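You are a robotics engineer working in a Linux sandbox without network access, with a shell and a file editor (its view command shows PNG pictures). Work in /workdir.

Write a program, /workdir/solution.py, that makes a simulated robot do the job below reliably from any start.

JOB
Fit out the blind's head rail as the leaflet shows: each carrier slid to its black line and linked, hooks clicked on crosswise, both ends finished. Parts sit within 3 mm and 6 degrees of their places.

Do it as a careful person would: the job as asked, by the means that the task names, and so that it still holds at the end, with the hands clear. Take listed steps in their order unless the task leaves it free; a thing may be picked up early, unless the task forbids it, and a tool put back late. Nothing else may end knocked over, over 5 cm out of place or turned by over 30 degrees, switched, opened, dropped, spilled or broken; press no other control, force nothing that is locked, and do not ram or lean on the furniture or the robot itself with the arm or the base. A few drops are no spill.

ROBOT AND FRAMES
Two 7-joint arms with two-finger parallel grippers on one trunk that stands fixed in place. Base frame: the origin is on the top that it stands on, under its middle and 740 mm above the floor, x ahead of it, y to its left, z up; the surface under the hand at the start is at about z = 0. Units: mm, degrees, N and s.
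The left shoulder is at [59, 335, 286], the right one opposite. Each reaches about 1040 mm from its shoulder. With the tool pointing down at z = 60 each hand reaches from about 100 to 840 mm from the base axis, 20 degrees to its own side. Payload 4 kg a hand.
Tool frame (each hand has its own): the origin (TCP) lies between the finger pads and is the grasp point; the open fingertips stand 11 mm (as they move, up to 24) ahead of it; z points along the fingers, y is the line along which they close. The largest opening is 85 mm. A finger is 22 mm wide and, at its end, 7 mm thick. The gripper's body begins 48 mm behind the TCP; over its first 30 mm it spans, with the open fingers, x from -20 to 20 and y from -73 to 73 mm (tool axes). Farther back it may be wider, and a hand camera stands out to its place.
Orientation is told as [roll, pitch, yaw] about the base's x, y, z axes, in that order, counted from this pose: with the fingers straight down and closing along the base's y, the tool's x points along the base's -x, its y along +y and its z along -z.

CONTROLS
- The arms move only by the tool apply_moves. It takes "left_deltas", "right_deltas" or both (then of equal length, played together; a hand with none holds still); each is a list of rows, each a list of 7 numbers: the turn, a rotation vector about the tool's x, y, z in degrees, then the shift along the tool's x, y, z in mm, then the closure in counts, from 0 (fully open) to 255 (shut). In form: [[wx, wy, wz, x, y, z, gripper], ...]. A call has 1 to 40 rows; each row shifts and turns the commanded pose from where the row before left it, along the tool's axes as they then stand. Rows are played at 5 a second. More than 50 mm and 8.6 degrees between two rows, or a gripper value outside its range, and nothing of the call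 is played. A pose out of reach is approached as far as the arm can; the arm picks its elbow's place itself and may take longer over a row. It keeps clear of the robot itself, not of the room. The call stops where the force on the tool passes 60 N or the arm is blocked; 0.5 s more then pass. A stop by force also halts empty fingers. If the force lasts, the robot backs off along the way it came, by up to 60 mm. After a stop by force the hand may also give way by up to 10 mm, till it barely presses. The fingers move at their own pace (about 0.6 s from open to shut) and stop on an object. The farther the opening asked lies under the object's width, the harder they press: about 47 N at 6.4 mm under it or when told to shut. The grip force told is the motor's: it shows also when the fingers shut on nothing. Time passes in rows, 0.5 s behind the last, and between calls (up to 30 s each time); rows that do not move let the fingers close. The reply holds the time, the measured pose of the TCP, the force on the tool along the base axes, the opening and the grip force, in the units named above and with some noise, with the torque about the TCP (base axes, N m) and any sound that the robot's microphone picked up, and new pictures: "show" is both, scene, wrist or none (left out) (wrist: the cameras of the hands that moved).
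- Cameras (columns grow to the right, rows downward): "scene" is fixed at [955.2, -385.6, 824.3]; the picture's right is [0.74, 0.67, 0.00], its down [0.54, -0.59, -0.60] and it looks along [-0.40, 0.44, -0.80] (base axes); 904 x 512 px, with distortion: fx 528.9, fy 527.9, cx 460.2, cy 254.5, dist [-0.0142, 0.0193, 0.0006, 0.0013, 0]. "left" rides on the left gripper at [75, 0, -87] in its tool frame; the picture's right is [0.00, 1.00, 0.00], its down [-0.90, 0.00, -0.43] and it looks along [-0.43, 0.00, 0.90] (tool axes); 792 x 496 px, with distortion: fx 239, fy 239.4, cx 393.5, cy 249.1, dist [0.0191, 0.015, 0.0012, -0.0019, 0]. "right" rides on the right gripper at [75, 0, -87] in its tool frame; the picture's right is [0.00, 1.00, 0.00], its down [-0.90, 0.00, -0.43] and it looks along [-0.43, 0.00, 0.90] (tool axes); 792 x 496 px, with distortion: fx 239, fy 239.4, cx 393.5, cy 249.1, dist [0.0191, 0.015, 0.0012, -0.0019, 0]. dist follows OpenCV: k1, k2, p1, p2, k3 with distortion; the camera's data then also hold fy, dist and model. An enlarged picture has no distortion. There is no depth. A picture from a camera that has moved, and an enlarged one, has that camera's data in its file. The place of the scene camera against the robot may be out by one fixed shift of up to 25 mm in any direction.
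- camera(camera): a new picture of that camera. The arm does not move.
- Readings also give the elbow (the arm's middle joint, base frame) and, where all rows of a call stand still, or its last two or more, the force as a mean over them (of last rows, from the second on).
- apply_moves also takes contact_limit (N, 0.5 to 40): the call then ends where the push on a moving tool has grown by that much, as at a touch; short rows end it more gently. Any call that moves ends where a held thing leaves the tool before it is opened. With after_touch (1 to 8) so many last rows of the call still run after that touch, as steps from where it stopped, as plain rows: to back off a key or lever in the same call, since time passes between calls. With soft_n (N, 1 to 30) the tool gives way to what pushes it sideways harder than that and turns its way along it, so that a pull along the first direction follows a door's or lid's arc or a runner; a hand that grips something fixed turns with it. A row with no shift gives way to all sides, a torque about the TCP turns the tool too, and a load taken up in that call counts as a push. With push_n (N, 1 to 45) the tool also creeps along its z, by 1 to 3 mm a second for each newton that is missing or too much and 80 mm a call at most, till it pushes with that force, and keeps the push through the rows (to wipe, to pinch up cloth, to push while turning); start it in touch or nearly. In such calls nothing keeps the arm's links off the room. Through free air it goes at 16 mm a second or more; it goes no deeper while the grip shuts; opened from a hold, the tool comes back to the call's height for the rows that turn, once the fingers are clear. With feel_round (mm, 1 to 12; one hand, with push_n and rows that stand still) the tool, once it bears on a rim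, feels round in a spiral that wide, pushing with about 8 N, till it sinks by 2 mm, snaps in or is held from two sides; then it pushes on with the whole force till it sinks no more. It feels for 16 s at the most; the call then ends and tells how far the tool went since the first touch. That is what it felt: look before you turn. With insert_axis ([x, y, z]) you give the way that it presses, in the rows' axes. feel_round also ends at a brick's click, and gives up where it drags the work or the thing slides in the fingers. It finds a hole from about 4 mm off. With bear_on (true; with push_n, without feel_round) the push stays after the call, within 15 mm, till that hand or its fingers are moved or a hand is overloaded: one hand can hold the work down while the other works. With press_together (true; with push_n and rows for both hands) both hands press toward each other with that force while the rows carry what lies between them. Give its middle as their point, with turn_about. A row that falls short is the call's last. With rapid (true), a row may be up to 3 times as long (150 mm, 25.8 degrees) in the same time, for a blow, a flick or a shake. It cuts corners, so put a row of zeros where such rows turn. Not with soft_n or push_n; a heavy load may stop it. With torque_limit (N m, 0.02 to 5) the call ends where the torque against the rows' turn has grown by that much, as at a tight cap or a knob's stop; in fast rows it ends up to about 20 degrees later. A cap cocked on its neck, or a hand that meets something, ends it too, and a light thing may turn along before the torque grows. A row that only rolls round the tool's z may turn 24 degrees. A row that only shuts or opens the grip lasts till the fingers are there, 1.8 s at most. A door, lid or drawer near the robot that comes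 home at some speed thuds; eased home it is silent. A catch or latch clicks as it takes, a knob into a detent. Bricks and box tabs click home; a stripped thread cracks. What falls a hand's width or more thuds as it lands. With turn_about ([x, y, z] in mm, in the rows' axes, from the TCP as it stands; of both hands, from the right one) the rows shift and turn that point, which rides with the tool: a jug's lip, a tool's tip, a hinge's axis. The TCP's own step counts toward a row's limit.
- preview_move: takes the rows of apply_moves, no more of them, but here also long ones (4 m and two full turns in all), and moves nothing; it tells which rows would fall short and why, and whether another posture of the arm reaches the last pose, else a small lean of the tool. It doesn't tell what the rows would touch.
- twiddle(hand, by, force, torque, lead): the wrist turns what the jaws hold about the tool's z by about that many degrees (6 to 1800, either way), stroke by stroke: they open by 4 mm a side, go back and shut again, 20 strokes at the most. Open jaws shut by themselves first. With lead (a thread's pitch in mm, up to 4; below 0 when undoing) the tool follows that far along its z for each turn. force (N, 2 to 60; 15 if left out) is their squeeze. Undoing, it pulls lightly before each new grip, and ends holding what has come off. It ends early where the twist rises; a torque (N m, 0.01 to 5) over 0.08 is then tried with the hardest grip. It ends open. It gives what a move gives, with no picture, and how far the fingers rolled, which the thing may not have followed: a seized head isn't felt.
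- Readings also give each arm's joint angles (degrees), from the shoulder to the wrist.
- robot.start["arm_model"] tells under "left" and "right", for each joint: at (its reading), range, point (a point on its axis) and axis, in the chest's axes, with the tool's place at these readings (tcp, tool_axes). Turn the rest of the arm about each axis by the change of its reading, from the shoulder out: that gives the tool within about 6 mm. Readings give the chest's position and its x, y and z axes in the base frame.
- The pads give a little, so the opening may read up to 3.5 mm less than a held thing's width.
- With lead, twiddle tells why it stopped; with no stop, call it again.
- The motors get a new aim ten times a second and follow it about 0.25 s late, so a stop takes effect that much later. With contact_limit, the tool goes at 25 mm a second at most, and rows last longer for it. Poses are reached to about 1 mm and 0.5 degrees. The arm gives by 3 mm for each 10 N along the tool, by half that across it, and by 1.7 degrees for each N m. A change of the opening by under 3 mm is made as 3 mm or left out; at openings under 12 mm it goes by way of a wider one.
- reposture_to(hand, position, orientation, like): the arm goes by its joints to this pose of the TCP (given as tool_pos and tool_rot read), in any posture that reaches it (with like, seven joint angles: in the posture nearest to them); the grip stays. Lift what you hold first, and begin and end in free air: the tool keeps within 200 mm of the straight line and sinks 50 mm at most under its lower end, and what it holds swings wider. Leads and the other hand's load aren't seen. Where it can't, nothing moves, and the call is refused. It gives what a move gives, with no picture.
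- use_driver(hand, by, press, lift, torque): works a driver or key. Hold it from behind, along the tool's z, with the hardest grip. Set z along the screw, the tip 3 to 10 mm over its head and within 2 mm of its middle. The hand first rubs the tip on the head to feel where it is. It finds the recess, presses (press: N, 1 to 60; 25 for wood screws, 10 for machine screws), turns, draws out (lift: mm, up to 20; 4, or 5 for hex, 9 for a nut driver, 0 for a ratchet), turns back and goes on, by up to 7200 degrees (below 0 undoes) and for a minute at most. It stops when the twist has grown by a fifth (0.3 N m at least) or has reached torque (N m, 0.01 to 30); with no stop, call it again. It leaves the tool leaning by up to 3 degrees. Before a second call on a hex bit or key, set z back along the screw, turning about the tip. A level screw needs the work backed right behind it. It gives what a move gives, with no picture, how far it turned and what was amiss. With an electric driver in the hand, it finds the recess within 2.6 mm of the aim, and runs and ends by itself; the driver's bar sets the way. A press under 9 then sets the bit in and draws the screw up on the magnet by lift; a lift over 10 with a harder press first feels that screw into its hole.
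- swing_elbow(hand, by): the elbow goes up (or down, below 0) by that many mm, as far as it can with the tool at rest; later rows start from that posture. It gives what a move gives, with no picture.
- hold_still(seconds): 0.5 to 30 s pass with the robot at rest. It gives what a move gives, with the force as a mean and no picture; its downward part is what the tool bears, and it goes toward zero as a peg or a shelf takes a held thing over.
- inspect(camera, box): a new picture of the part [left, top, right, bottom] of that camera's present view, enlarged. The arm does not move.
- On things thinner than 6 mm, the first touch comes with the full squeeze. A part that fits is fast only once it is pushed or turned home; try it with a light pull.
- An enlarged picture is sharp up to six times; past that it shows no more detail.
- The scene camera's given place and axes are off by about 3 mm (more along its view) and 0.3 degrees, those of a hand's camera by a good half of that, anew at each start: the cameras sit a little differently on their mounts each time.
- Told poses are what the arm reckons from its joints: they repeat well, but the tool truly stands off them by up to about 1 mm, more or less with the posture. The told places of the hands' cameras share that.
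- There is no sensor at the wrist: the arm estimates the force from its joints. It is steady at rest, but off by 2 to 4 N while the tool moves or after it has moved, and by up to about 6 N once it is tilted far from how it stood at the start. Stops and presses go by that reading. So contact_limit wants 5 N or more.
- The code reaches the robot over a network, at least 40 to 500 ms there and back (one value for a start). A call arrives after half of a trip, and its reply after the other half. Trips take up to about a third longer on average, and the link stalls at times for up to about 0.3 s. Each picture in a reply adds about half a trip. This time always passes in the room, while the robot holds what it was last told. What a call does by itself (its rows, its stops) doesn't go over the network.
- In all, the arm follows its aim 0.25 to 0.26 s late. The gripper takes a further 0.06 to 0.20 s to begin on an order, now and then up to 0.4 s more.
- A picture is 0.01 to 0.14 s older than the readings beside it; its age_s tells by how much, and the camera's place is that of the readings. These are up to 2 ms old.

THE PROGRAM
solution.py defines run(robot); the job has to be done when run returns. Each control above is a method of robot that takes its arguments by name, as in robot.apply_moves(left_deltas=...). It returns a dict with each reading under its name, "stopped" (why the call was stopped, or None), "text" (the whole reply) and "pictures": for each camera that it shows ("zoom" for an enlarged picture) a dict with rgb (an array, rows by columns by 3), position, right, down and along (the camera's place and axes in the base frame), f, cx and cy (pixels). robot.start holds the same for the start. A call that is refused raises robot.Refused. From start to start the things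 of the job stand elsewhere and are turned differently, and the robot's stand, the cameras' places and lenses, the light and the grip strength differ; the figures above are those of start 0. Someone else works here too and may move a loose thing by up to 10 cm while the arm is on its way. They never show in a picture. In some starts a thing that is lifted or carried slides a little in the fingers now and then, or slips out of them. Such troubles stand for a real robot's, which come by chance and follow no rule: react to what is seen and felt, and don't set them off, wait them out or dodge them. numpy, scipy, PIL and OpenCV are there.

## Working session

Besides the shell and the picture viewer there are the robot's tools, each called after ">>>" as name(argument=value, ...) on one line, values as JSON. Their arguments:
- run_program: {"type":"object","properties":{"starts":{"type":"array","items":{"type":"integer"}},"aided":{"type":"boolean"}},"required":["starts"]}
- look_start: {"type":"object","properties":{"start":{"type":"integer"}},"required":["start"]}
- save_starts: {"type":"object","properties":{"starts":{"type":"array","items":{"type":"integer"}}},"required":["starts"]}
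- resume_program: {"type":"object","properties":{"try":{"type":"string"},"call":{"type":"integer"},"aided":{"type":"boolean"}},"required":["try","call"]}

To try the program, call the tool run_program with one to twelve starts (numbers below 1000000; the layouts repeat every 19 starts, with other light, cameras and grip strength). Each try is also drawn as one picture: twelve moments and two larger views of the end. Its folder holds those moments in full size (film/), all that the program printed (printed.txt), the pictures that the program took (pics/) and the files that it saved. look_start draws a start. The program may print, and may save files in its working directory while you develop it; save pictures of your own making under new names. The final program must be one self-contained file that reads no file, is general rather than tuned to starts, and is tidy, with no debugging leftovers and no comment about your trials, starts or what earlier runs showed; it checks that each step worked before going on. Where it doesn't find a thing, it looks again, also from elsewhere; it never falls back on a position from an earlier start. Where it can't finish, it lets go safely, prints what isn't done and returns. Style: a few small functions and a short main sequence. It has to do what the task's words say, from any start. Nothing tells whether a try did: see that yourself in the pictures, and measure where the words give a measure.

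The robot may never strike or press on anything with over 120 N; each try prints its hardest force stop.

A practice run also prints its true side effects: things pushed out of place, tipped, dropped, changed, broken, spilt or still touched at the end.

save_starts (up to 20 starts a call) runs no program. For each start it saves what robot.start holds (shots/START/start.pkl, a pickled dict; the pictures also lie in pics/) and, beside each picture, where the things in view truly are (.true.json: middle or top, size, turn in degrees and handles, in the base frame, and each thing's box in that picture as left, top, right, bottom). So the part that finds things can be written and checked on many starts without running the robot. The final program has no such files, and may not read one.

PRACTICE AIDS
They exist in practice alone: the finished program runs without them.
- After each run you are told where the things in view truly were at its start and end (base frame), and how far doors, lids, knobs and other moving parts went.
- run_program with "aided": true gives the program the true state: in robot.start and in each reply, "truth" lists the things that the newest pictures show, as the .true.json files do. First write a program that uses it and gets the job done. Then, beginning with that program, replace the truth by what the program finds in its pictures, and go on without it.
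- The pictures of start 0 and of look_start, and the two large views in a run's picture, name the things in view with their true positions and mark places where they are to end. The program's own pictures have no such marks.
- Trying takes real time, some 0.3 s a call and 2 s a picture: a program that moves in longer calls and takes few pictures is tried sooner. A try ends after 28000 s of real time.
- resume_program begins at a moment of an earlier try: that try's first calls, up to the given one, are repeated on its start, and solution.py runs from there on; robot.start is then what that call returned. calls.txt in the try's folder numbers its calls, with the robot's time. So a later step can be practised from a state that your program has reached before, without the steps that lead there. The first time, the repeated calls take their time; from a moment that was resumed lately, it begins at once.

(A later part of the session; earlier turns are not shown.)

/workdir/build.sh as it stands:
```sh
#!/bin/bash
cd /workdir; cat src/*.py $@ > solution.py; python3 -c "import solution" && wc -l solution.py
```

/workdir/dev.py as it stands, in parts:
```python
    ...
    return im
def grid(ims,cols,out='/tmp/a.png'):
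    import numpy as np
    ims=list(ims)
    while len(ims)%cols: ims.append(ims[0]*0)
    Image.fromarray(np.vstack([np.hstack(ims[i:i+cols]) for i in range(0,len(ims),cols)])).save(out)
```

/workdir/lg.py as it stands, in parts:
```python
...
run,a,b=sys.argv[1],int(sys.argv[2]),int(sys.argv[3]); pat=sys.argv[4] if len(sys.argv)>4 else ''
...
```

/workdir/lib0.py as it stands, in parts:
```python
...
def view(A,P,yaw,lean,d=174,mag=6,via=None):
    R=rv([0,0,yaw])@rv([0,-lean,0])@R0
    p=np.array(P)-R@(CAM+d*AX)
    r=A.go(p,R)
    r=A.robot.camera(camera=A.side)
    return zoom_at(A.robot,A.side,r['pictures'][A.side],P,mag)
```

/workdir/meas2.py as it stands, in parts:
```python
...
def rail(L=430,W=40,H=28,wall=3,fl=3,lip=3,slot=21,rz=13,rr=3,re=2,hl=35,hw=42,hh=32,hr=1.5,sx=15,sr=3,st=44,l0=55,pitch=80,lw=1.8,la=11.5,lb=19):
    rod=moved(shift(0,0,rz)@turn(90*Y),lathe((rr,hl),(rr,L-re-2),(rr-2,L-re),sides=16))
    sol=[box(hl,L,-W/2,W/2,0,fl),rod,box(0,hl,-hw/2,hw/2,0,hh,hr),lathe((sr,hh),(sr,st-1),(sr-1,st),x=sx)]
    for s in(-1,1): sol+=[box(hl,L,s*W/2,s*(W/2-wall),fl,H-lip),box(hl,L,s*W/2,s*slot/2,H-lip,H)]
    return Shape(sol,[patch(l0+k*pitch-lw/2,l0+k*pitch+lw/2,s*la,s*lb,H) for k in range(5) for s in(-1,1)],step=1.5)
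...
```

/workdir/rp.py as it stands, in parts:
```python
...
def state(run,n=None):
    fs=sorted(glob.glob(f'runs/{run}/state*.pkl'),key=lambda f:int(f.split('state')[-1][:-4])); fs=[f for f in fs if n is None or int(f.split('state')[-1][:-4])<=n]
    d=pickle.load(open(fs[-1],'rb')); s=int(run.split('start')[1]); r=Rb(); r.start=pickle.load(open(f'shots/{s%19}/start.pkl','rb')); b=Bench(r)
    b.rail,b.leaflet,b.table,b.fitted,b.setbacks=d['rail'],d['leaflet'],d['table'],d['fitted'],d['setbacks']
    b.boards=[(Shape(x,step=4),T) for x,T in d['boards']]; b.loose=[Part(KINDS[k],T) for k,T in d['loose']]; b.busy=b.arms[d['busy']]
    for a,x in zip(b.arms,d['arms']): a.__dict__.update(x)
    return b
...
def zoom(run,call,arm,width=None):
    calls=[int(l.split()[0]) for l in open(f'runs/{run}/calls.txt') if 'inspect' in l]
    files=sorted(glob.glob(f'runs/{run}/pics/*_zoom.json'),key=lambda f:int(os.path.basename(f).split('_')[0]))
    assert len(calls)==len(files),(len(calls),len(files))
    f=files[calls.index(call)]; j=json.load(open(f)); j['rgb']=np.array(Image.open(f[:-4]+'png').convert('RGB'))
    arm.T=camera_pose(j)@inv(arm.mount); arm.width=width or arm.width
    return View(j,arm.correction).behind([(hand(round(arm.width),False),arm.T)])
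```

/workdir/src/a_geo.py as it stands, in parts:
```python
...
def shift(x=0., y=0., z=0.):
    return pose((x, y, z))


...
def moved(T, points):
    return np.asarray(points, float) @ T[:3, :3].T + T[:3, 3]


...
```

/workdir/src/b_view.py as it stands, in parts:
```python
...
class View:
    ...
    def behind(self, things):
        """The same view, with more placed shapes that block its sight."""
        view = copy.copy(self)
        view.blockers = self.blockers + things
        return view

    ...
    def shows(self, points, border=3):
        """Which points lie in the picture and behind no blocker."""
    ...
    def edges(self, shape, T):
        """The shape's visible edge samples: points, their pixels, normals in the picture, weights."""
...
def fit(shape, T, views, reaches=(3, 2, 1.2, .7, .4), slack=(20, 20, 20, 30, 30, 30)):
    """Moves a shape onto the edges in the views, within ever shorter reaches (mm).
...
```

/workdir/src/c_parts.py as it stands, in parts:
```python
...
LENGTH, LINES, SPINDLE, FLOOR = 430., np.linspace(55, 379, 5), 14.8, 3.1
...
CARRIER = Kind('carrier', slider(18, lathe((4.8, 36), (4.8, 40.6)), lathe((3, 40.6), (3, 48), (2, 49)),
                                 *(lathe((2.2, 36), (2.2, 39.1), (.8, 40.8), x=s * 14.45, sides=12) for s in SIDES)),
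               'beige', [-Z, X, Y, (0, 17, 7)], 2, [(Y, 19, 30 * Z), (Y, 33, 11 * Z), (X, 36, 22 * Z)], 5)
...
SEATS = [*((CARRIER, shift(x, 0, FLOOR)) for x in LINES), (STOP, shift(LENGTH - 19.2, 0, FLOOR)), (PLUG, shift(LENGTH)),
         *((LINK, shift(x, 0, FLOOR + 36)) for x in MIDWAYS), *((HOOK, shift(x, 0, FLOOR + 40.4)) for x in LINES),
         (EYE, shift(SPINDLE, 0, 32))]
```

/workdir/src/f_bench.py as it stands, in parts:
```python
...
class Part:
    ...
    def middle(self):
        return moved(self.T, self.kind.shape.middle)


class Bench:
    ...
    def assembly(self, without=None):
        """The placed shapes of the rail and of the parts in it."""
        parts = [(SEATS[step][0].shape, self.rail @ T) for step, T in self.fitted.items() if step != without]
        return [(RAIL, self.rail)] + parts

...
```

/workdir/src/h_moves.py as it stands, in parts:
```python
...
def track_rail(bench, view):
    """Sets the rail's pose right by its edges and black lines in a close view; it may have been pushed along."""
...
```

```bash
cd /workdir; cat src/f_bench.py src/g_plan.py src/h_moves.py
```

```text
# ---------------------------------------------------------------- what lies where

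class Part:
    """A loose part: its kind, its pose and the arms that have seen it from close by."""

    def __init__(self, kind, T):
        self.kind, self.T, self.seen_by = kind, T, set()

    @property
    def middle(self):
        return moved(self.T, self.kind.shape.middle)


class Bench:
    """All that is known of the work place. fitted holds the pose in the rail of each step's part."""

    def __init__(self, robot):
        self.arms = [Arm(robot, side) for side in ('left', 'right')]
        self.busy, self.unsure, self.setbacks, self.missed = self.arms[1], True, 0, set()
        self.rail = self.leaflet = self.table = None
        self.boards, self.loose, self.fitted = [], [], {}

    def assembly(self, without=None):
        """The placed shapes of the rail and of the parts in it."""
        parts = [(SEATS[step][0].shape, self.rail @ T) for step, T in self.fitted.items() if step != without]
        return [(RAIL, self.rail)] + parts

    def others(self, part=None):
        return [(p.kind.shape, p.T) for p in self.loose if p is not part]

    def resting(self, kind, point):
        """Poses of a part that lies at a point, on the table or a board, or on the rail if that is near."""
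        on_rail = RAIL.distance(moved(inv(self.rail), [[*point[:2], 20]]))[0] < 20
        return [shift(*point[:2], z) @ T for z in (4, 22, 38)[:1 + 2 * on_rail] for T in kind.lying(15)]

    def sunk(self, shape, T):
        """Whether a placed shape reaches into the table or a board, as no real part can."""
        corners = moved(T, shape.corners)
        depths = [-board.distance(moved(inv(U), corners)).min() for board, U in self.boards]
        return corners[:, 2].min() < -3 or max(depths, default=0) > 6

    def take_stock(self, views):
        """Finds the table, the boards, the leaflet, the rail and the loose parts in views from above."""
        found = [colours(view) for view in views]
        masks = {name: [c[name] for c in found] for name in found[0]}
        if self.leaflet is None:
            leaflet, score = find_leaflet(views, masks['plain'], masks['table'])
            require(score > .6, 'the leaflet was not found')
            self.leaflet, self.table = leaflet, find_table(views, masks['table'])
            self.boards = find_boards(views, masks['wood'], self.table)
        views = [view.behind([(LEAFLET, self.leaflet)]) for view in views]
        rail, score = find_rail(views, masks['white'], masks['table'])
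        require(score > .35, 'the rail was not found')
        self.rail, self.loose = rail, []
        for kind in (CARRIER, STOP, LINK, EYE, PLUG, HOOK):
            count = sum(k is kind and step not in self.fitted for step, (k, _) in enumerate(SEATS))
            known = self.assembly() + self.others() + [(LEAFLET, self.leaflet)]
            spots = [mask * (1 - silhouette(view, known, 3)) for view, mask in zip(views, masks[kind.colour])]
            self.loose += self.find_parts(kind, count, views, spots) if count else []

    def find_parts(self, kind, count, views, masks):
        """Fits a kind's shape to the strongest spots of its colour; returns the best fits."""
        x, y, _ = moved(inv(self.leaflet), np.insert(GRID, 2, 0, axis=2)).transpose(2, 0, 1)
        allowed, results = (self.table > 5) & ((x > -10) | (abs(y) > 280)), []
        for _ in range(count + 4):
            spots = [weight * cv2.GaussianBlur(chart(views, masks, z), (0, 0), kind.shape.radius / 4 / CELL)
                     for z, weight in ((kind.shape.middle[2], 1), (48, .7))]
            spots = np.max(spots, 0) * allowed
            if spots.max() < (.15 if len(results) < count else .3):
                break
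            point = np.r_[GRID.reshape(-1, 2)[spots.argmax()], 10]
            allowed &= norm(GRID - point[:2]) > 10
            central = sorted(zip(views, masks), key=lambda pair: -pair[0].off_middle(point))
            near = {tuple(v.eye // 50): v.within(mask) for v, mask in central if v.shows(point[None], 10)[0]}
            near = sorted(near.values(), key=lambda view: norm(view.eye - point))[:3]
            if near:
                poses = self.resting(kind, point)
                T, score = best(identify(kind.shape, poses, near, (14, 14, 6), 2., (4, 3, 2, 1.4), 5))
                if score > .3:
                    bodies = [silhouette(view, [(kind.shape, T)], 0) for view in views]
                    filled = sum((b & m).sum() for b, m in zip(bodies, masks)) / sum(b.sum() for b in bodies)
                    results.append((T, score * filled))
                    masks = [mask * (1 - silhouette(view, [(kind.shape, T)], 3)) for view, mask in zip(views, masks)]
        return [Part(kind, T) for T, _ in sorted(results, key=lambda result: -result[1])[:count]]

    def headroom(self, arm, tools):
        """How far an arm stays from the leaflet at tool poses, beyond what is needed."""
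        elbow, wrist = arm.links(np.array(tools))
        bones = arm.shoulder + np.vstack([*np.linspace(elbow / 4, elbow, 6), *np.linspace(elbow, wrist, 6)])
        return min(*(gap(hand(50), tool, LEAFLET, self.leaflet) - 8 for tool in tools),
                   LEAFLET.distance(moved(inv(self.leaflet), bones)).min() - 60)

    def spots(self, kind, part=None):
        """Free, level places to set a part down, each with its room, well spread and roomiest first."""
        points = np.insert(GRID[::8, ::8].reshape(-1, 2), 2, 4, axis=1)
        room = np.minimum(self.table[::8, ::8].ravel() - 35, 110)
        for shape, T in self.boards:
            edge = (abs(moved(inv(T), points)) - shape.corners.max(0))[:, :2].max(1)
            room, points[:, 2] = np.minimum(room, abs(edge) + 15), np.where(edge < 0, BOARD + 4, points[:, 2])
        for shape, T in self.others(part) + [(RAIL, self.rail), (LANE, self.rail)]:
            room = np.minimum(room, shape.distance(moved(inv(T), points)))
        x, y, _ = moved(inv(self.leaflet), points).T
        room = np.minimum(room, np.maximum(x - 30, abs(y) - 260))
        room[np.min([norm(points - arm.shoulder * [1, 1, 0]) for arm in self.arms], 0) > 680] = 0
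        spots = []
        while room.max() > kind.shape.radius + 20:
            spots.append((points[room.argmax()] - 4 * Z, room.max()))
            room[norm(points - spots[-1][0]) < 95] = 0
        return spots


# ---------------------------------------------------------------- choosing grips

SPARE = 9.
Grip = collections.namedtuple('Grip', 'T width cost')
Move = collections.namedtuple('Move', 'cost part arm grip goal final')


@functools.cache
def grips(kind):
    """The ways to hold a part, as tool poses in its axes; the first two are those that it is fitted with."""
    found = []
    for rank, (axis, width, middle) in enumerate(kind.handles):
        places = [(0, kind.depth, 0)] * (rank == 0)
        for tilt, depth, aside in places + list(itertools.product(range(0, 360, 15), (2.5, 5, 9), (0, -6, 6))):
            z = turn(tilt * axis)[:3, :3] @ (X if axis[2] else -Z)
            T = pose(middle, np.c_[np.cross(axis, z), axis, z]) @ shift(aside, 0, depth - tip_length(width))
            if all(gap(hand(round(width + spare), False), T, kind.shape, np.eye(4)) > .7 for spare in (3, SPARE)):
                cost = .12 * rank + 2.5 / depth + abs(aside) / 25 if found else 0
                found += [Grip(T, width, cost), Grip(T @ turn(180 * Z), width, cost)]
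    return found


@functools.cache
def extremes(kind):
    """The corners of the hand in the part's axes, for each grip."""
    return np.array([np.insert(moved(g.T, hand(round(g.width)).corners), 3, 1, axis=1) for g in grips(kind)])


def reach_costs(bench, kind, poses, floors):
    """For each arm, pose and grip: the cost of holding the part there, by posture and by room above the floor."""
    rows, which = np.unique((poses[:, 2] - np.outer(floors, (0, 0, 0, 1))).round(2), axis=0, return_inverse=True)
    lowest = (extremes(kind) @ rows.T).min(1).T[which.ravel()]
    n, g = np.nonzero(lowest > 1.3)
    tools = np.float32(poses)[n] @ np.float32([grip.T for grip in grips(kind)])[g]
    costs = np.full((2, *lowest.shape), np.inf, np.float32)
    for cost, arm in zip(costs, bench.arms):
        cost[n, g] = .6 * arm.strain(tools) + 2 * (1 + tools[:, 2, 2]) ** 2 + .3 * np.maximum(3 - lowest[n, g], 0)
    return costs


def hand_gaps(things, tool, width):
    """How near the open hand comes to each thing on its way in to a tool pose."""
    shape = hand(round(width + SPARE))
    return np.array([min(gap(shape, tool @ shift(z=-back), *thing) for back in (0, 15, 30)) for thing in things])


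def crowding(bench, arm, part, tool, width):
    """The cost of the hand's nearness to the other things at a tool pose."""
    things = bench.others(part) + bench.assembly() + [(shape, shift(z=-1) @ T) for shape, T in bench.boards]
    least = min(hand_gaps(things, tool, width).min(), bench.headroom(arm, [tool]))
    return .4 * max(4 - least, 0) + (least < .8) * (12 - 4 * least)


def plan(bench, parts, goals=()):
    """The first move on the cheapest way of one of the parts to a goal, or without goals to a free place.

    The way may lead over free places, where the part is taken anew, by either arm or by another grip."""
    kind = parts[0].kind
    spots = bench.spots(kind, parts[0] if len(parts) == 1 else None)
    lying, holds, first = kind.lying(30, kind.steady), grips(kind), len(parts) + len(goals)
    poses = np.array([p.T for p in parts] + list(goals) + [shift(*at) @ T for at, _ in spots for T in lying])
    near = np.mean([p.middle for p in parts], 0)
    tolls = np.r_[np.zeros(first), np.repeat([2.5 + norm(at - near) / 600 - room / 110 for at, room in spots], len(lying))]
    costs = reach_costs(bench, kind, poses, np.r_[np.zeros(first), np.repeat([at[2] for at, _ in spots], len(lying))])
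    costs[:, len(parts):first, 2:] = np.inf
    for n, g in itertools.product(range(len(parts), first), (0, 1)):
        if kind in SLIDERS and (poses[n] @ holds[g].T)[:3, 0] @ bench.rail[:3, 0] > 0:
            costs[:, n, g] = np.inf
    whim = np.random.default_rng(bench.setbacks).random(len(holds)) * min(bench.setbacks, 3) / 2
    grip_costs = np.float32([g.cost for g in holds] + whim)
    switch = np.array([.8 * (arm is not bench.busy) for arm in bench.arms])
    ends = np.full(len(poses), np.inf, np.float32)
    ends[len(parts):first] = 0
    if not len(goals):
        ends[first:] = tolls[first:] + 1.5 * (poses[first:, 2, 2] < .99)
    checked = set()
    while True:
        values = ends.copy()
        for _ in range(4 if len(goals) else 1):
            onward = (costs + values[:, None]).min(1) + grip_costs
            reached = values.copy()
            values[first:] = np.minimum(values, (costs + onward[:, None]).min((0, 2)) + tolls)[first:]
        totals = costs[:, :len(parts)] + onward[:, None] + switch[:, None, None]
        a, p, g = np.unravel_index(totals.argmin(), totals.shape)
        if np.isinf(totals.min()):
            return None
        n = (costs[a, :, g] + reached).argmin()
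        b, h = np.unravel_index((costs[:, n] + onward).argmin(), onward.shape)
        new = {(a, p, g), (a, n, g), *[(b, n, h)] * bool(n >= first and len(goals))} - checked
        if not new:
            return Move(totals.min(), parts[p], bench.arms[a], holds[g], poses[n], n < first)
        checked |= new
        for a, n, g in new:
            arm, tool = bench.arms[a], poses[n] @ holds[g].T
            if len(parts) <= n < first:
                costs[a, n, g] += max(-bench.headroom(arm, [tool]), 0)
            else:
                costs[a, n, g] += crowding(bench, arm, parts[p], tool, holds[g].width)


# ---------------------------------------------------------------- moving and looking

FLAT = 9, 9, .3, .01, .01, .01


def cruise(bench, arm, goal, height):
    """Goes to a pose by the lowest way, from a height up, that clears the leaflet."""
    ways = [arm.route(goal, z) for z in np.linspace(height, ALOFT, 5)]
    way = ways[-1] if bench.leaflet is None else max(ways, key=lambda way: min(bench.headroom(arm, way), 0))
    arm.go(*way, goal)


def travel(bench, arm, goal):
    """Takes an arm over all things to a pose, once the other has made way; the last way down is slow."""
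    if arm is not bench.busy:
        park(bench)
        bench.busy = arm
    height = CRUISE + 32 * bool(arm.load)
    above = shift(z=max(height - goal[2, 3], 0)) @ goal
    if abs(arm.joints[2]) > 75:
        arm.unwind()
    try:
        cruise(bench, arm, above, height)
    except OutOfReach:
        arm.unwind()
        cruise(bench, arm, above, height)
    if goal[2, 3] < height:
        arm.creep(goal)


def park(bench):
    arm = bench.busy
    travel(bench, arm, upright_tool([310, 630 * arm.sign, 230], 180 + 50 * arm.sign))


def easiest(bench, options):
    """Which of the options (arm, tool poses, extra cost) is best to reach."""
    costs = [extra + arm.strain(np.array(tools)).mean() + .2 * max(-bench.headroom(arm, tools), 0)
             + .8 * (arm is not bench.busy) for arm, tools, extra in options]
    require(np.isfinite(min(costs)), 'a place is out of reach')
    return np.argmin(costs)


def survey(bench):
    """Looks over the whole table; after a setback, from other places."""
    aside = np.random.default_rng(bench.setbacks).uniform(-1, 1, 2) * (15, 60) * bool(bench.setbacks)
    views = []
    for arm in bench.arms:
        for x in (590, 305):
            travel(bench, arm, upright_tool([x + aside[0], (220 + aside[1]) * arm.sign, ALOFT], 180))
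            if not arm.calibrated:
                arm.calibrate()
            arm.set_fingers(85.2)
            views += [arm.photo(box(x - 180, x + 235, y0 * arm.sign, y1 * arm.sign, 0, 0))
                      for y0, y1 in ((80, 560), (-330, 50))]
        arm.unwind()
        require(arm.calibrated, f'the {arm.side} camera did not find its fingers')
    bench.take_stock(views)


def recognise(bench, part, views, thorough):
    """The pose and score of a loose part in close views; if need be, it is tried every way up."""
    shape = part.kind.shape
    tried = functools.partial(identify, shape, views=views, grain=1., reaches=(3, 2, 1.2, .7, .4), breadth=8)

    def likeliest():
        return best((T, score * (not bench.sunk(shape, T))) for T, score in results)

    results = [fit(shape, part.T, views), *tried(bench.resting(part.kind, part.middle), spans=(18, 18, 6))]
    results += [fit(shape, shift(z=z) @ best(results)[0], views) for z in (-6, -3, 3, 6)]
    if thorough and likeliest()[1] < .58:
        turns = Rotation.random(800, random_state=bench.setbacks).as_matrix()
        results += tried([pose(part.middle, R) @ shift(*-shape.middle) for R in turns], spans=(16, 16, 16))
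    return likeliest()


def look_closely(bench, arms, part):
    """Finds just how a part and its neighbours lie, from two sides."""
    pair = [upright_tool([30, 55 * s, 105]) for s in SIDES]
    options = [(arm, [shift(*part.middle) @ turn(yaw * Z) @ turn(lean * Y) @ T for T in pair], abs(lean) / 15)
               for arm in arms for yaw in range(0, 360, 30) for lean in (0, -20, 20)]
    arm, tools, _ = options[easiest(bench, options)]
    views = []
    for tool in sorted(tools, key=lambda T: mismatch(T, arm.T)[0]):
        travel(bench, arm, tool)
        views.append(arm.photo(part.middle + box(-55, 55, -55, 55, 0, 0)).behind([(RAIL, bench.rail)]))
    T, score = recognise(bench, part, views, True)
    require(score > .42, f'the {part.kind.name} is not where it was')
    part.T = T
    part.seen_by.add(arm)
    for other in bench.loose:
        if other is not part and norm(other.middle - part.middle) < 65:
            T, score = recognise(bench, other, views, False)
            other.T = T if score > .5 and gap(other.kind.shape, T, part.kind.shape, part.T) > -2 else other.T


def track_rail(bench, view):
    """Sets the rail's pose right by its edges and black lines in a close view; it may have been pushed along."""
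    view, slack = view.behind(bench.assembly()[1:]), (20, 20, .01, .01, .01, 1)
    rail, _ = best(fit(RAIL, bench.rail @ shift(y=y), [view], (3, 2, 1.2, .7), slack) for y in range(-12, 13, 4))
    poses = [rail @ shift(x) for x in np.arange(-58, 18, .5)]
    rail, score = locate(RAIL.across(), poses, [view], (0, 0, 0), .5, 3, reaches=(1, .6), slack=(9, *[.01] * 5))
    require(score > .25, 'the lines on the rail do not show')
    rail, score = fit(RAIL, rail, [view], (1.2, .7, .4), slack)
    require(score > .4, 'the rail is not where it was')
    bench.rail = rail


def track_part(bench, view, step, span, slack=(9, .3, .1, .01, .01, .01)):
    """The pose in the rail of a fitted part that is sought so far along it in a close view, or None."""
    shape, view = SEATS[step][0].shape, view.behind(bench.assembly(step))
    poses = [bench.rail @ shift(x) @ bench.fitted[step] for x in np.arange(-span, span, .6)]
    top = shape.points[shape.points[:, 2] > shape.middle[2]]
    shown = np.array([view.shows(moved(T, top)).mean() for T in poses])
    poses = list(itertools.compress(poses, shown >= .55 * shown.max()))
    T, score = locate(shape, poses, [view], (0, 0, 0), .6, 4, reaches=(1.8, 1.2, .7, .4), slack=slack)
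    return inv(bench.rail) @ T if score > .42 else None


def track_load(arm, view):
    """Sets the grasp right; the part may have slid or swung between the pads."""
    (shape, T), axes = arm.held, abs(arm.grasp[:3, :3])
    T, score = fit(shape, T, [view], slack=np.r_[axes @ (.8, .5, .5), axes @ (.3, .5, .3)])
    swung = [arm.T @ shift(z=z) @ turn(a * Y, 20 * Z) @ inv(arm.grasp) for a in range(-24, 25, 6) for z in (0, 4)]
    slid = locate(shape, swung, [view], (8, 8, 0), .7, slack=np.r_[axes @ (5, .5, 5), axes @ (.3, 9, .3)])
    T, score = best([(T, score + .08), slid])
    require(score > .4 and all(mismatch(inv(T) @ arm.T, arm.grasp) < (7, 12)), 'the part sits askew in the fingers')
    arm.grasp = inv(T) @ arm.T
```

```bash
cd /workdir; cat src/i_steps.py; cat dbg.py; cat ta.py; cat res.py; cat lg.py; cat rp.py
```

```text
# ---------------------------------------------------------------- taking parts

def pick_up(bench, move):
    arm, tool = move.arm, move.part.T @ move.grip.T
    arm.set_fingers(move.grip.width + SPARE)
    travel(bench, arm, tool @ shift(z=-30))
    arm.creep(tool)
    close_on(move)
    arm.grasp = move.grip.T


def close_on(move):
    arm, width = move.arm, move.grip.width
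    arm.set_fingers(0)
    arm.load = move
    if not .5 * width - 1 < arm.width < width + 2.5:
        let_go(arm)
        raise Trouble(f'the {move.part.kind.name} did not come between the fingers')


def let_go(arm):
    """Opens a little and draws the fingers back."""
    arm.set_fingers(min(max(arm.width, arm.load.grip.width) + SPARE, 85))
    arm.load = None
    arm.go(arm.aim @ shift(z=-8), arm.aim @ shift(z=-30), step=12)


def set_down(bench, move, place):
    """Sets the held part on the table or a board."""
    arm, tool = move.arm, place @ move.grip.T
    travel(bench, arm, shift(z=22) @ tool)
    arm.touch(shift(z=-.4) @ tool)
    move.part.T = place
    let_go(arm)


def prepare(bench, parts, goals=()):
    """Plans a move and looks at its part, until the plan rests on a close look."""
    for part in parts:
        part.seen_by.clear()
    while True:
        move = plan(bench, parts, goals)
        if move is None:
            unseen = [part for part in parts if not part.seen_by]
            require(unseen, f'no way was found to take the {parts[0].kind.name}')
            look_closely(bench, bench.arms, unseen[0])
        elif move.arm in move.part.seen_by:
            return move
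        else:
            look_closely(bench, [move.arm], move.part)


def in_the_way(bench, move):
    """The loose parts that the hand would run into on a move's way in."""
    others = [part for part in bench.loose if part is not move.part]
    gaps = hand_gaps(bench.others(move.part), move.part.T @ move.grip.T, move.grip.width)
    return [part for part, room in zip(others, gaps) if room < 0]


def fetch(bench, kind, place):
    """Takes a part so that it can be brought to a place in the rail's axes; first clears the way to the rail."""
    for _ in range(10):
        strays = [part for part in bench.loose if gap(LANE, bench.rail, part.kind.shape, part.T) < 0]
        parts = [part for part in strays or bench.loose if part.kind is kind]
        require(parts or strays, f'no {kind.name} was found')
        goals = [bench.rail @ place @ twin for twin in kind.twins]
        move = prepare(bench, parts, goals) if parts and len(strays) < 2 else prepare(bench, strays[:1])
        for blocker in in_the_way(bench, move)[:1]:
            move = min(move, prepare(bench, [blocker]), key=lambda m: len(in_the_way(bench, m)))
        pick_up(bench, move)
        if move.final:
            move.arm.grasp = inv(bench.rail @ place) @ move.goal @ move.grip.T
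            return move.arm
        set_down(bench, move, move.goal)
    raise Trouble(f'the {kind.name} could not be taken')


def hand_over(bench, arm, step, T):
    """Leaves the held part in the rail."""
    bench.loose.remove(arm.load.part)
    bench.fitted[step] = T
    let_go(arm)


# ---------------------------------------------------------------- carriers, stop and plug

MOUTH = box(LENGTH - 62, LENGTH + 40, -30, 30, 15, 45)


def stand_up(bench, arm, x):
    """Stands the load on the table in line with the rail and takes it anew, so that it is truly upright."""
    tool = bench.rail @ shift(x) @ arm.grasp
    arm.touch(tool)
    arm.set_fingers(arm.load.grip.width + SPARE)
    if mismatch(tool, arm.T)[0] > 1:
        arm.creep(tool)
    close_on(arm.load)
    arm.grasp = shift(z=(arm.T - tool)[2, 3]) @ arm.grasp


def look_at_mouth(bench, arm):
    """Finds the rail's open end and the upright load; returns how far along the rail the load is."""
    view = arm.photo(moved(bench.rail, MOUTH))
    track_rail(bench, view.behind([arm.held]))
    shape, T = arm.held
    T, score = locate(shape, [T], [view.behind(bench.assembly())], (6, 6, 0), .7, slack=FLAT)
    if score > .4:
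        arm.grasp = shift(*(inv(T) @ arm.T - arm.grasp)[:2, 3]) @ arm.grasp
    return (inv(bench.rail) @ arm.held[1])[0, 3]


def guide_in(bench, arm, flush, end, height):
    """Tries the load in the open end, where its nose is flush at some x; goes on unless the rail gives way."""
    arm.creep(bench.rail @ shift(flush + 16, 0, height) @ arm.grasp)
    look_at_mouth(bench, arm)
    for goal in (flush - 11, end, end):
        arm.move(bench.rail @ shift(goal, 0, height) @ arm.grasp, contact_limit=14)
        x = look_at_mouth(bench, arm)
        if x < end + 4 or x > flush - 5:
            break
    return x < end + 4


def slide_in(bench, step):
    """Brings a carrier, the stop or the plug to the rail's open end and guides it in."""
    kind, seat = SEATS[step]
    flush = LENGTH - kind.shape.corners[:, 0].min()
    arm = fetch(bench, kind, shift(flush + 16))
    travel(bench, arm, bench.rail @ shift(flush + 16, 0, 25) @ arm.grasp)
    track_rail(bench, arm.photo(moved(bench.rail, MOUTH)).behind([arm.held]))
    try:
        for rise in (.6, .3, .9, .6):
            stand_up(bench, arm, flush + 16)
            if guide_in(bench, arm, flush, max(flush - 36, seat[0, 3] + (kind is PLUG)), seat[2, 3] + rise):
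                return
            arm.creep(bench.rail @ shift(flush + 16, 0, seat[2, 3] + rise) @ arm.grasp)
        raise Trouble(f'the {kind.name} does not go into the rail')
    finally:
        x = (inv(bench.rail) @ arm.T @ inv(arm.grasp))[0, 3]
        if arm.load and x < flush - 2:
            hand_over(bench, arm, step, shift(x, 0, seat[2, 3]))


def find_slider(bench, arm, step):
    """How far along the rail a part in it is; the latest, if missed twice, counts as loose again."""
    view = arm.photo(moved(bench.rail @ shift(bench.fitted[step][0, 3]), box(-60, 55, -28, 28, 20, 50)))
    track_rail(bench, view)
    T = track_part(bench, view, step, 8)
    if T is None:
        T = track_part(bench, view, step, 62)
    if T is None:
        if step in bench.missed and step == max(bench.fitted):
            del bench.fitted[step]
        bench.missed ^= {step}
        raise Trouble(f'the {SEATS[step][0].name} is not where it was put')
    bench.fitted[step][0, 3] = T[0, 3]
    return T[0, 3]


def push_home(bench, step):
    """Pushes a part along the rail to its place with the shut fingers, a stretch at a time."""
    kind, seat = SEATS[step]
    reach, goal, x = kind.shape.corners[:, 0].max() + 11, seat[0, 3], bench.fitted[step][0, 3]

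    def pusher(at, lean, rise=0.):
        tip = shift(at + reach, 0, (6 if kind is PLUG else 22 + abs(lean) / 4) + rise)
        return bench.rail @ tip @ turn(lean * X) @ upright_tool(tip_length(0) * Z)

    options = list(itertools.product(bench.arms, (0, -12, 12)))
    arm, lean = options[easiest(bench, [(a, [pusher(x, b), pusher(goal, b)], abs(b) / 5) for a, b in options])]
    travel(bench, arm, pusher(x + 6, lean, 40))
    arm.set_fingers(0)
    for _ in range(12):
        x = find_slider(bench, arm, step)
        if x < goal + (.6 if kind is PLUG else 1.2):
            break
        end = max(x - 56, goal + 4) if x > goal + 12 else goal - (kind is PLUG)
        if arm.T[2, 3] > pusher(x, lean, 5)[2, 3]:
            arm.creep(pusher(x + 6, lean, 40), pusher(x + 6, lean))
        arm.move(pusher(x + 6, lean), pusher(end, lean), contact_limit=15)
        bench.fitted[step][0, 3] = min(x, end + (inv(bench.rail) @ (arm.T - pusher(end, lean)))[0, 3])
    arm.go(*(bench.rail @ shift(5, 0, z) @ inv(bench.rail) @ arm.aim for z in (0, 25)))
    require(x < goal + 2.5, f'the {kind.name} is not at its place')


def put_in(bench, step):
    if step not in bench.fitted:
        slide_in(bench, step)
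    push_home(bench, step)


def true_up(bench, step):
    """Looks at a carrier or the stop once more; if it has crept away, takes it by its neck or hook and shifts it."""
    kind, seat = SEATS[max(other for other in bench.fitted if SEATS[other][1][0, 3] == SEATS[step][1][0, 3])]
    options = list(itertools.product(bench.arms, grips(kind)[:2]))
    arm, grip = options[easiest(bench, [(a, [bench.rail @ seat @ g.T], 0) for a, g in options])]

    def holder(off, rise=0.):
        return bench.rail @ shift(off, 0, rise) @ seat @ grip.T

    travel(bench, arm, holder(0, 32))
    arm.set_fingers(grip.width + SPARE)
    for _ in range(5):
        off = find_slider(bench, arm, step) - seat[0, 3]
        if abs(off) < 1.3:
            return
        arm.creep(holder(off, 32), holder(off))
        arm.set_fingers(0)
        arm.move(holder(0), contact_limit=12)
        bench.fitted[step][0, 3] = seat[0, 3]
        arm.set_fingers(grip.width + SPARE)
        arm.go(holder(0, 32), step=12)
    require(abs(off) < 2.4, f'the {SEATS[step][0].name} does not stay at its place')


# ---------------------------------------------------------------- links, hooks and eye

def press_home(arm, tool, deepest):
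    """Presses ever harder, by aiming under a tool pose, till a snap is heard; returns whether the load is home."""
    for depth in range(4, deepest + 1, 3):
        if arm.snapped or arm.move(shift(z=-depth) @ tool, step=4):
            break
    height = (arm.T - tool)[2, 3]
    arm.move(shift(z=height - .5) @ tool, step=4)
    return arm.snapped or height < 1.7


def pins(bench, view, step):
    """Where a link, a hook or the eye has to go; a hook goes to where its carrier truly stands."""
    kind, seat = SEATS[step]
    if kind is not HOOK:
        return seat
    carrier = track_part(bench, view, abs(LINES - seat[0, 3]).argmin(), 8)
    require(carrier is not None, 'a carrier is not at its line')
    return shift(*carrier[:2, 3], seat[2, 3])


def put_on(bench, step):
    """Sets a link, a hook or the eye onto its pins and presses it home."""
    if step in bench.fitted:
        return
    kind, seat = SEATS[step]
    arm = fetch(bench, kind, seat)
    region = moved(bench.rail @ seat, box(-48, 48, -28, 28, -20, 55))
    travel(bench, arm, bench.rail @ seat @ shift(z=32) @ arm.grasp)
    for aside in (0, 0, .9, -.9):
        view = arm.photo(region)
        track_load(arm, view)
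        track_rail(bench, view.behind([arm.held]))
        place = pins(bench, view.behind([arm.held]), step)
        tool, arm.snapped = bench.rail @ shift(y=aside) @ place @ arm.grasp, False
        arm.creep(shift(z=17) @ tool)
        if arm.touch(shift(z=1) @ tool) < 3.6 and press_home(arm, tool, {HOOK: 22, EYE: 13, LINK: 4}[kind]):
            hand_over(bench, arm, step, place.copy())
            return check_seat(bench, arm.photo(region), step)
        arm.go(shift(z=32) @ tool, step=10)
    raise Trouble(f'the {kind.name} does not go onto its pin')


def check_seat(bench, view, step):
    """Makes sure that a part stayed on its pins; a hook has snapped fast."""
    kind, seat = SEATS[step]
    track_rail(bench, view)
    T = track_part(bench, view, step, 5, (9, 9, .5, 2, 2, 9))
    if kind is not HOOK and (T is None or any(mismatch(T, seat) > (3, 6))):
        del bench.fitted[step]
        raise Trouble(f'the {kind.name} did not stay on its pins')


# ---------------------------------------------------------------- the job

def make_safe(bench):
    """Puts back what the hand still holds."""
    if bench.busy.load:
        set_down(bench, bench.busy.load, bench.busy.load.part.T)


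def persist(bench, action, step, tries):
    """Does one step, with a new look over the table after each setback; returns whether it worked."""
    for _ in range(tries):
        try:
            if bench.unsure:
                make_safe(bench)
                survey(bench)
                bench.unsure = False
            action(bench, step)
            return True
        except (Trouble, bench.busy.robot.Refused) as trouble:
            print(f'Part {step + 1} ({SEATS[step][0].name}): {trouble}.')
            bench.setbacks, bench.unsure = bench.setbacks + 1, True
    return False


def run(robot):
    bench, doubts = Bench(robot), []
    for action, steps, checks in ((put_in, range(7), []), (put_on, range(7, 17), [(push_home, 6)])):
        if not all(persist(bench, action, step, 4) for step in steps):
            break
        checks += [(true_up, step) for step in range(5, -1, -1)]
        doubts = [step for check, step in checks if not persist(bench, check, step, 2)]
    for action in (make_safe, park):
        with contextlib.suppress(Trouble, robot.Refused):
            action(bench)
    undone = [f'{kind.name} (part {step + 1})' for step, (kind, _) in enumerate(SEATS)
              if step not in bench.fitted or step in doubts]
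    print('Not done or not sure: ' + ', '.join(undone) if undone else 'The head rail is fitted out.')


# ======== debugging (dev builds only)
import time as _time, os as _os, pickle as _pickle, traceback as _tb
np.set_printoptions(precision=1, suppress=True, linewidth=200)
_log = open('log.txt', 'w'); _n = [0]; _calls = [0]; _depth = [0]; _B = [None]; _text = ['']
def L(*a): print(f'[{_calls[0]}]', *a, file=_log, flush=True)
def rel(A, B): return np.r_[(inv(A) @ B)[:3, 3], turn_between(A, B)]
_names = {id(k.shape): k.name.split()[-1] for k in (CARRIER, STOP, PLUG, LINK, HOOK, EYE)}; _names[id(RAIL)] = 'rail'
def _save(tag, views, items):
    ims = []
    for view in views:
        im = (255 * (view.rgb / 255.) ** .7).astype(np.uint8)
        for shape, T in items:
            for u in view.edges(shape, T)[1]: cv2.circle(im, (int(u[0] * 16), int(u[1] * 16)), 16, (0, 255, 255), -1, cv2.LINE_AA, 4)
        ims.append(cv2.resize(im, (792, 496)))
    _n[0] += 1
    cv2.imwrite(f'v{_n[0]:03d}_{_calls[0]}_{tag}.jpg', np.hstack(ims)[..., ::-1], [cv2.IMWRITE_JPEG_QUALITY, 85])
def _wrap(name, after):
    f = globals()[name]
    def g(*a, **k):
        _depth[0] += 1
        try: r = f(*a, **k)
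        finally: _depth[0] -= 1
        if not _depth[0]: after(r, *a, **k)
        return r
    globals()[name] = g
def _fitlog(r, shape, T, views, *a, **k):
    if shape is RAIL and a and a[0][0] == 3: return
    if shape.corners is RAIL.corners and shape is not RAIL: return L('    lines', round(r[1], 2))
    T0 = T[len(T) // 2] if isinstance(T, list) else T
    if shape is RAIL: T0 = _B[0].rail
    L('    fit', _names.get(id(shape)), round(r[1], 2), rel(T0, r[0]), *(['in rail', (inv(_B[0].rail) @ r[0])[:3, 3]] if _B[0] and shape is not RAIL and id(shape) in _names else []))
    if id(shape) in _names and len(views) == 1: _save(_names[id(shape)], views, [(shape, r[0])])
_wrap('fit', _fitlog); _wrap('locate', _fitlog); _wrap('identify', lambda *a, **k: 0)
def _reclog(r, bench, part, views, thorough):
    L('    seen' if thorough else '      neighbour', part.kind.name, round(r[1], 2), moved(r[0], part.kind.shape.middle), 'was', part.middle, 'tilt', round(angle(r[0][:3, 2], Z)), 'low', round(moved(r[0], part.kind.shape.corners)[:, 2].min(), 1))
    if thorough: _save('look', views, [(part.kind.shape, r[0])])
_wrap('recognise', _reclog)
_stock = Bench.take_stock
def _take_stock(self, views):
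    _depth[0] += 1; _B[0] = self
    try: _stock(self, views)
    finally:
        _depth[0] -= 1
        _pickle.dump(dict(survey=[dict(jpg=cv2.imencode('.jpg', v.rgb, [cv2.IMWRITE_JPEG_QUALITY, 97])[1], pose=v.pose, f=v.f, centre=v.centre) for v in views]), open(f'survey{_calls[0]}.pkl', 'wb'))
    L('stock', self.rail[:2, 3], [(p.kind.name.split()[-1][:2], *map(int, p.middle)) for p in self.loose])
Bench.take_stock = _take_stock
_move = Arm.move
def _m(self, *way, **o):
    r = _move(self, *way, **o)
    heard = [l[:90] for l in _text[0].split('\n') if 'heard' in l or 'out of reach' in l]
    L('        ', self.side[0], self.T[:3, 3], 'e', (self.T - way[-1])[:3, 3], round(mismatch(self.T, way[-1])[1], 1), 'F', self.force, 'w', self.width, 'p', np.round(self.posture(self.T)).astype(int), f'J{np.round(self.joints).astype(int)}' if abs(self.joints[2]) > 60 else '', *heard, ('STOP ' + r.split('): ')[-1][:44]) if r else '')
    return r
Arm.move = _m
_sf = Arm.set_fingers
def _s(self, o): _sf(self, o); L('         fingers', round(o, 1), self.width, self.force)
Arm.set_fingers = _s
_plan = plan
def plan(bench, parts, goals=()):
    t = _time.process_time(); m = _plan(bench, parts, goals)
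    if m: L('  plan', m.part.kind.name, m.part.middle, m.arm.side, 'cost', round(float(m.cost), 1), 'w', m.grip.width, 'tilt', round(angle((m.part.T @ m.grip.T)[:3, 2], -Z)), '->', 'FINAL' if m.final else m.goal[:3, 3], round(angle((m.goal @ m.grip.T)[:3, 2], -Z)), 'crowd', round(crowding(bench, m.arm, m.part, m.part.T @ m.grip.T, m.grip.width), 1), f'{_time.process_time() - t:.1f}s')
    else: L('  no plan')
    return m
def _announce(name):
    f = globals()[name]
    def g(bench, *a):
        L(name.upper(), *[x for x in a if isinstance(x, int)])
        if name in ('put_in', 'put_on', 'true_up', 'survey'): _pickle.dump(_state(bench), open(f'state{_calls[0]}.pkl', 'wb'))
        try: return f(bench, *a)
        except Trouble as e: (name in ('put_in', 'put_on', 'true_up', 'survey', 'make_safe')) and L('TROUBLE', name, e); raise
    globals()[name] = g
def _state(b):
    return dict(rail=b.rail, leaflet=b.leaflet, table=None if b.table is None else np.uint8(np.minimum(b.table, 255)), boards=[(s.solids, T) for s, T in b.boards], loose=[(p.kind.name, p.T) for p in b.loose], fitted=dict(b.fitted), busy=b.arms.index(b.busy), setbacks=b.setbacks,
                arms=[{k: v for k, v in a.__dict__.items() if k not in ('robot', 'load', 'lens', 'text')} for a in b.arms])
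for _x in ('put_in', 'put_on', 'true_up', 'survey', 'push_home', 'make_safe', 'stand_up', 'check_seat'): _announce(_x)
class _Counted:
    def __init__(self, robot): self._r = robot
    def __getattr__(self, name):
        v = getattr(self._r, name)
        if name in ('start', 'Refused'): return v
        def g(**k):
            _calls[0] += 1; r = v(**k); _text[0] = r['text']
            if name == 'reposture_to': L('UNWIND')
            return r
        return g
_run = _main = run
def run(robot):
    try: _run(_Counted(robot))
    except Exception: L(_tb.format_exc()); print(_tb.format_exc()[-600:])
from rp import *
import time
def tr(run,call,a,w,kind=None):
    b=state(run,call); arm=b.arms[a]; v=zoom(run,call,arm,w)
    if kind: v=v.behind([(kind.shape,arm.T@inv(grips(kind)[0].T))])
    return b,arm,v
_l=locate
def locate2(shape,*a,**k):
    r=_l(shape,*a,**k); print('   score %.2f'%r[1],end=''); return r
import off; off.locate=locate2
for args,st in ((('022_start96',288,1,.01),6),(('022_start96',301,1,12.7,LINK),1),(('022_start96',361,1,22),1),(('022_start96',496,1,6.5,HOOK),0),(('022_start96',286,1,.01),6),(('022_start81',51,1,.01),None),(('022_start81',53,1,.01),None),(('022_start81',78,0,.01),0),(('022_start97',163,0,.01),None)):
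    b,arm,v=tr(*args); r0=b.rail; t=time.time()
    try:
        track_rail(b,v); print(args[:2],(inv(r0)@b.rail)[:2,3],end='')
        if st is not None:
            if st not in b.fitted: b.fitted[st]=SEATS[st][1].copy()
            for span in (8,62): T=track_part(b,v,st,span); print(None if T is None else T[:2,3],end='')
    except Trouble as e: print(e,end='')
    print(' %.1fs'%(time.time()-t))
"""res.py RUN CALL STEP LAST [extra.py]: dev build that restores the state saved at CALL and does actions STEP..LAST (0-6 put_in, 7-12 true_up, 13-22 put_on, 23 plug, 24-29 true_up)"""
import sys,pickle,base64,zlib,json,os,numpy as np
run,call,step,last=sys.argv[1],int(sys.argv[2]),int(sys.argv[3]),int(sys.argv[4])
d=pickle.load(open(f'runs/{run}/state{call}.pkl','rb'))
for a in d['arms']:
    j=json.load(open(f"runs/{run}/pics/000_{a['side']}.json")); a['lens']={k:j[k] for k in('f','cx','cy')}
blob=base64.b64encode(zlib.compress(pickle.dumps(d))).decode()
open('/tmp/res_state.py','w').write(f'''
import base64 as _b64, zlib as _z
def _restore(robot):
    d = _pickle.loads(_z.decompress(_b64.b64decode("{blob}")))
    K = {{k.name: k for k in (CARRIER, STOP, PLUG, LINK, HOOK, EYE)}}
    arms = []
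    for x in d['arms']:
        a = Arm.__new__(Arm); a.__dict__.update(x); a.robot, a.load, a.snapped = robot, None, False; a.lens['rgb'] = np.zeros((496, 792, 3), np.uint8); arms.append(a)
    it = iter(arms); _A = globals()['Arm']; globals()['Arm'] = lambda r, s: next(it)
    b = _Bench(robot); globals()['Arm'] = _A
    b.rail, b.leaflet, b.table, b.fitted, b.setbacks = d['rail'], d['leaflet'], np.float32(d['table']), d['fitted'], d['setbacks']
    b.boards = [(Shape(x, step=4), T) for x, T in d['boards']]; b.loose = [Part(K[k], T) for k, T in d['loose']]; b.busy = b.arms[d['busy']]
    _B[0] = b; _calls[0] = {call}
    return b
_Bench = Bench
def _run(robot):
    global Bench, persist
    b = _restore(robot); Bench = lambda r: b; b.unsure = {os.environ.get('SURVEY','0')=='1'}
    if 'extra' in globals(): return extra(b)
    _p, n = persist, [-1]
    def persist(bench, action, step, tries):
        n[0] += 1
        return _p(bench, action, step, tries) if {step} <= n[0] <= {last} else True
    _main(robot)
''')
os.system('./build.sh dbg.py /tmp/res_state.py '+' '.join(sys.argv[5:])+'; rm -f log.txt')
import sys,re
run,a,b=sys.argv[1],int(sys.argv[2]),int(sys.argv[3]); pat=sys.argv[4] if len(sys.argv)>4 else ''
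import glob
for l in open(glob.glob(f'runs/*{run}/log.txt')[-1]):
    m=re.match(r'\[(\d+)\]',l)
    if m and a<=int(m.group(1))<=b and re.search(pat,l):
        l=re.sub(r'\s+',' ',l).replace('[ ','[').replace(' ]',']').replace('-0. ','0 ').replace('-0.]','0]').replace('. ',' ').replace('.]',']')
        print(l[:150])
from off import *
def state(run,n=None):
    fs=sorted(glob.glob(f'runs/{run}/state*.pkl'),key=lambda f:int(f.split('state')[-1][:-4])); fs=[f for f in fs if n is None or int(f.split('state')[-1][:-4])<=n]
    d=pickle.load(open(fs[-1],'rb')); s=int(run.split('start')[1]); r=Rb(); r.start=pickle.load(open(f'shots/{s%19}/start.pkl','rb')); b=Bench(r)
    b.rail,b.leaflet,b.table,b.fitted,b.setbacks=d['rail'],d['leaflet'],d['table'],d['fitted'],d['setbacks']
    b.boards=[(Shape(x,step=4),T) for x,T in d['boards']]; b.loose=[Part(KINDS[k],T) for k,T in d['loose']]; b.busy=b.arms[d['busy']]
    for a,x in zip(b.arms,d['arms']): a.__dict__.update(x)
    return b
def pic(run,n,arm):
    j=json.load(open(f'runs/{run}/pics/{n:03d}_zoom.json')); j['rgb']=np.array(Image.open(f'runs/{run}/pics/{n:03d}_zoom.png').convert('RGB'))
    v=View(j,arm.correction); v.tool=camera_pose(j)@inv(arm.mount); return v
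def surveyed(run,n): return [mkview(x) for x in pickle.load(open(f'runs/{run}/survey{n}.pkl','rb'))['survey']]
def zoom(run,call,arm,width=None):
    calls=[int(l.split()[0]) for l in open(f'runs/{run}/calls.txt') if 'inspect' in l]
    files=sorted(glob.glob(f'runs/{run}/pics/*_zoom.json'),key=lambda f:int(os.path.basename(f).split('_')[0]))
    assert len(calls)==len(files),(len(calls),len(files))
    f=files[calls.index(call)]; j=json.load(open(f)); j['rgb']=np.array(Image.open(f[:-4]+'png').convert('RGB'))
    arm.T=camera_pose(j)@inv(arm.mount); arm.width=width or arm.width
    return View(j,arm.correction).behind([(hand(round(arm.width),False),arm.T)])
```

```bash
cd /workdir; sed -i 's/shown >= .55 \* shown.max()/shown >= .33 * shown.max()/' src/h_moves.py; ./build.sh; python3 ta.py; head -20 off.py
```

```text
1356 solution.py
   score 0.73('022_start96', 288) [-6.3  0. ]   score 0.66[429.52   0.01]   score 0.66[429.52   0.01] 1.0s
   score 0.58('022_start96', 301) [ 0.69 -0.84]   score 0.76[137.65  -0.01]   score 0.76[137.65  -0.01] 1.3s
   score 0.56('022_start96', 361) [0. 0.]   score 0.62[138.06  -0.24]   score 0.62[138.06  -0.24] 1.7s
   score 0.65('022_start96', 496) [-0.87  0.93]   score 0.74[57.07 -0.34]   score 0.74[57.07 -0.34] 2.2s
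   score 0.76('022_start96', 286) [-4.65 -0.12]   score 0.46[432.67  -0.01]   score 0.45[432.64  -0.01] 1.0s
   score 0.65('022_start81', 51) [-12.01   1.  ] 0.2s
   score 0.79('022_start81', 53) [-49.07   2.55] 0.2s
   score 0.69('022_start81', 78) [-0.27 -0.67]   score 0.41None   score 0.31None 0.7s
   score 0.79('022_start97', 163) [-61.6   2.4] 0.3s
import os; os.environ['OPENBLAS_NUM_THREADS']='1'
import glob,sys
exec(''.join(open(f).read() for f in sorted(glob.glob('src/*.py'))))
from dev import *
DBG=os.environ.get("DBG")
np.set_printoptions(precision=2,suppress=True,linewidth=170)
def mkview(d):
    v=View.__new__(View); v.rgb=cv2.imdecode(d['jpg'],1); v.f=d['f']; v.centre=d['centre']; v.pose=d['pose']; v.blockers=[]; v.tensors={}; v.maps={}; v.d=d; v.focus=None
    return v
def load(s): return pickle.load(open(glob.glob(f'runs/*_start{s}/data.pkl')[-1],'rb'))
def truths(s): return json.load(open(glob.glob(f'shots/{s%19}/pics/*scene*.true.json')[0]))['things']
KINDS={k.name:k for k in (CARRIER,STOP,PLUG,LINK,HOOK,EYE)}
class Rb: pass
def bench_of(s,fresh=False):
    d=load(s); r=Rb(); r.start=d['start']; b=Bench(r); f=f'/tmp/bench{s}.pkl'
    if fresh or not os.path.exists(f):
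        b.take_stock([mkview(x) for x in d['survey']])
        pickle.dump((b.rail,b.leaflet,b.table,[(x.solids,T) for x,T in b.boards],[(p.kind.name,p.T) for p in b.loose]),open(f,'wb'))
    b.rail,b.leaflet,b.table,bs,ls=pickle.load(open(f,'rb')); b.boards=[(Shape(x,step=4),T) for x,T in bs]; b.loose=[Part(KINDS[n],T) for n,T in ls]
    return b
```

```bash
cd /workdir; cat > tb.py <<'E'
from rp import *
b=state('022_start81',78); arm=b.arms[0]; v=zoom('022_start81',78,arm,.01)
print(b.fitted.keys(), {k:T[:3,3] for k,T in b.fitted.items()})
track_rail(b,v)
if 0 not in b.fitted: b.fitted[0]=SEATS[0][1].copy()
shape=CARRIER.shape; view=v.behind(b.assembly(0))
top = shape.points[shape.points[:, 2] > shape.middle[2]]
for x in np.arange(40,130,6):
    T=b.rail@shift(x,0,FLOOR)
    print(x, round(view.shows(moved(T,top)).mean(),2), round(fit(shape,T,[view],(1.8,1.2,.7,.4),(9,.3,.1,.01,.01,.01))[1],2), round(view.edges(shape,T)[3].sum()))
cv2.imwrite('/tmp/a.png',v.rgb[...,::-1])
E
python3 tb.py; python3 lg.py 022_start81 66 80
```

```text
dict_keys([0]) {0: array([59. ,  0. ,  3.1])}
40 0.99 0.28 241
46 0.99 0.3 242
52 0.99 0.4 241
58 1.0 0.38 267
64 1.0 0.33 269
70 1.0 0.36 269
76 1.0 0.26 268
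82 0.86 0.27 233
88 0.75 0.26 204
94 0.41 0.27 160
100 0.23 0.24 117
106 0.2 0.56 100
112 0.07 0.2 58
118 0.01 0.19 25
124 0.0 0.13 16
[66] r [591 -273.6 333.3] e [0.6 0.5 -1.7] 0.4 F [-1.5 0.8 -0.8] w 0.0 p [646 90 7] 
[67] fingers 85.2 85.1 [-1.6 0.7 -0.6] 
[70] r [305.5 -274.8 334.4] e [0.1 -0.7 -0.6] 0.5 F [-0.1 -1 1.1] w 85.1 p [439 79 13] 
[71] fingers 85.2 85.1 [0.2 -1.1 1.4] 
[73] stock [369.5 -278.6] [('ca', 634, 277, 27), ('ca', 481, 313, 32), ('ca', 449, 229, 33), ('ca', 507, 190, 34), ('st', 637, 78, 6), ('li', 360, -31
[73] DO_STEP 0 
[73] PUSH_HOME 0 
[74] r [230.2 -601 299.3] e [0.2 -1 -0.7] 0.4 F [-0.8 1 -0.4] w 85.1 p [455 72 0] 
[75] l [370.8 -185.6 111.9] e [0.1 -0.9 -0.1] 0.3 F [0.5 0.6 -1.7] w 85.1 p [621 65 31] 
[76] l [371.4 -184.6 85.7] e [0.7 0.1 -0.2] 0.3 F [1.8 0.7 0.2] w 85.1 p [615 61 31] 
[77] fingers 0 0.0 [1.9 0.8 0.2] 
[78] fit rail 0.56 [-0.3 -0.7 0 0 0 -0.5] 
[78] fit carrier 0.4 [-6.7 -0.1 0 0 0 0] in rail [52.3 -0.1 3.1] 
[79] l [371.9 -180 90.7] e [0.9 -0.4 -0.1] 0.3 F [0.6 -0.3 -0.1] w 0.0 p [613 61 31] 
[79] TROUBLE do_step the carrier is not at its place 
[79] MAKE_SAFE 
[79] SURVEY 
[80] l [583 196.5 334.5] e [0.2 0.7 -0.5] 0.4 F [0.3 0 -0.4] w 0.0 p [647 90 -14] 
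```

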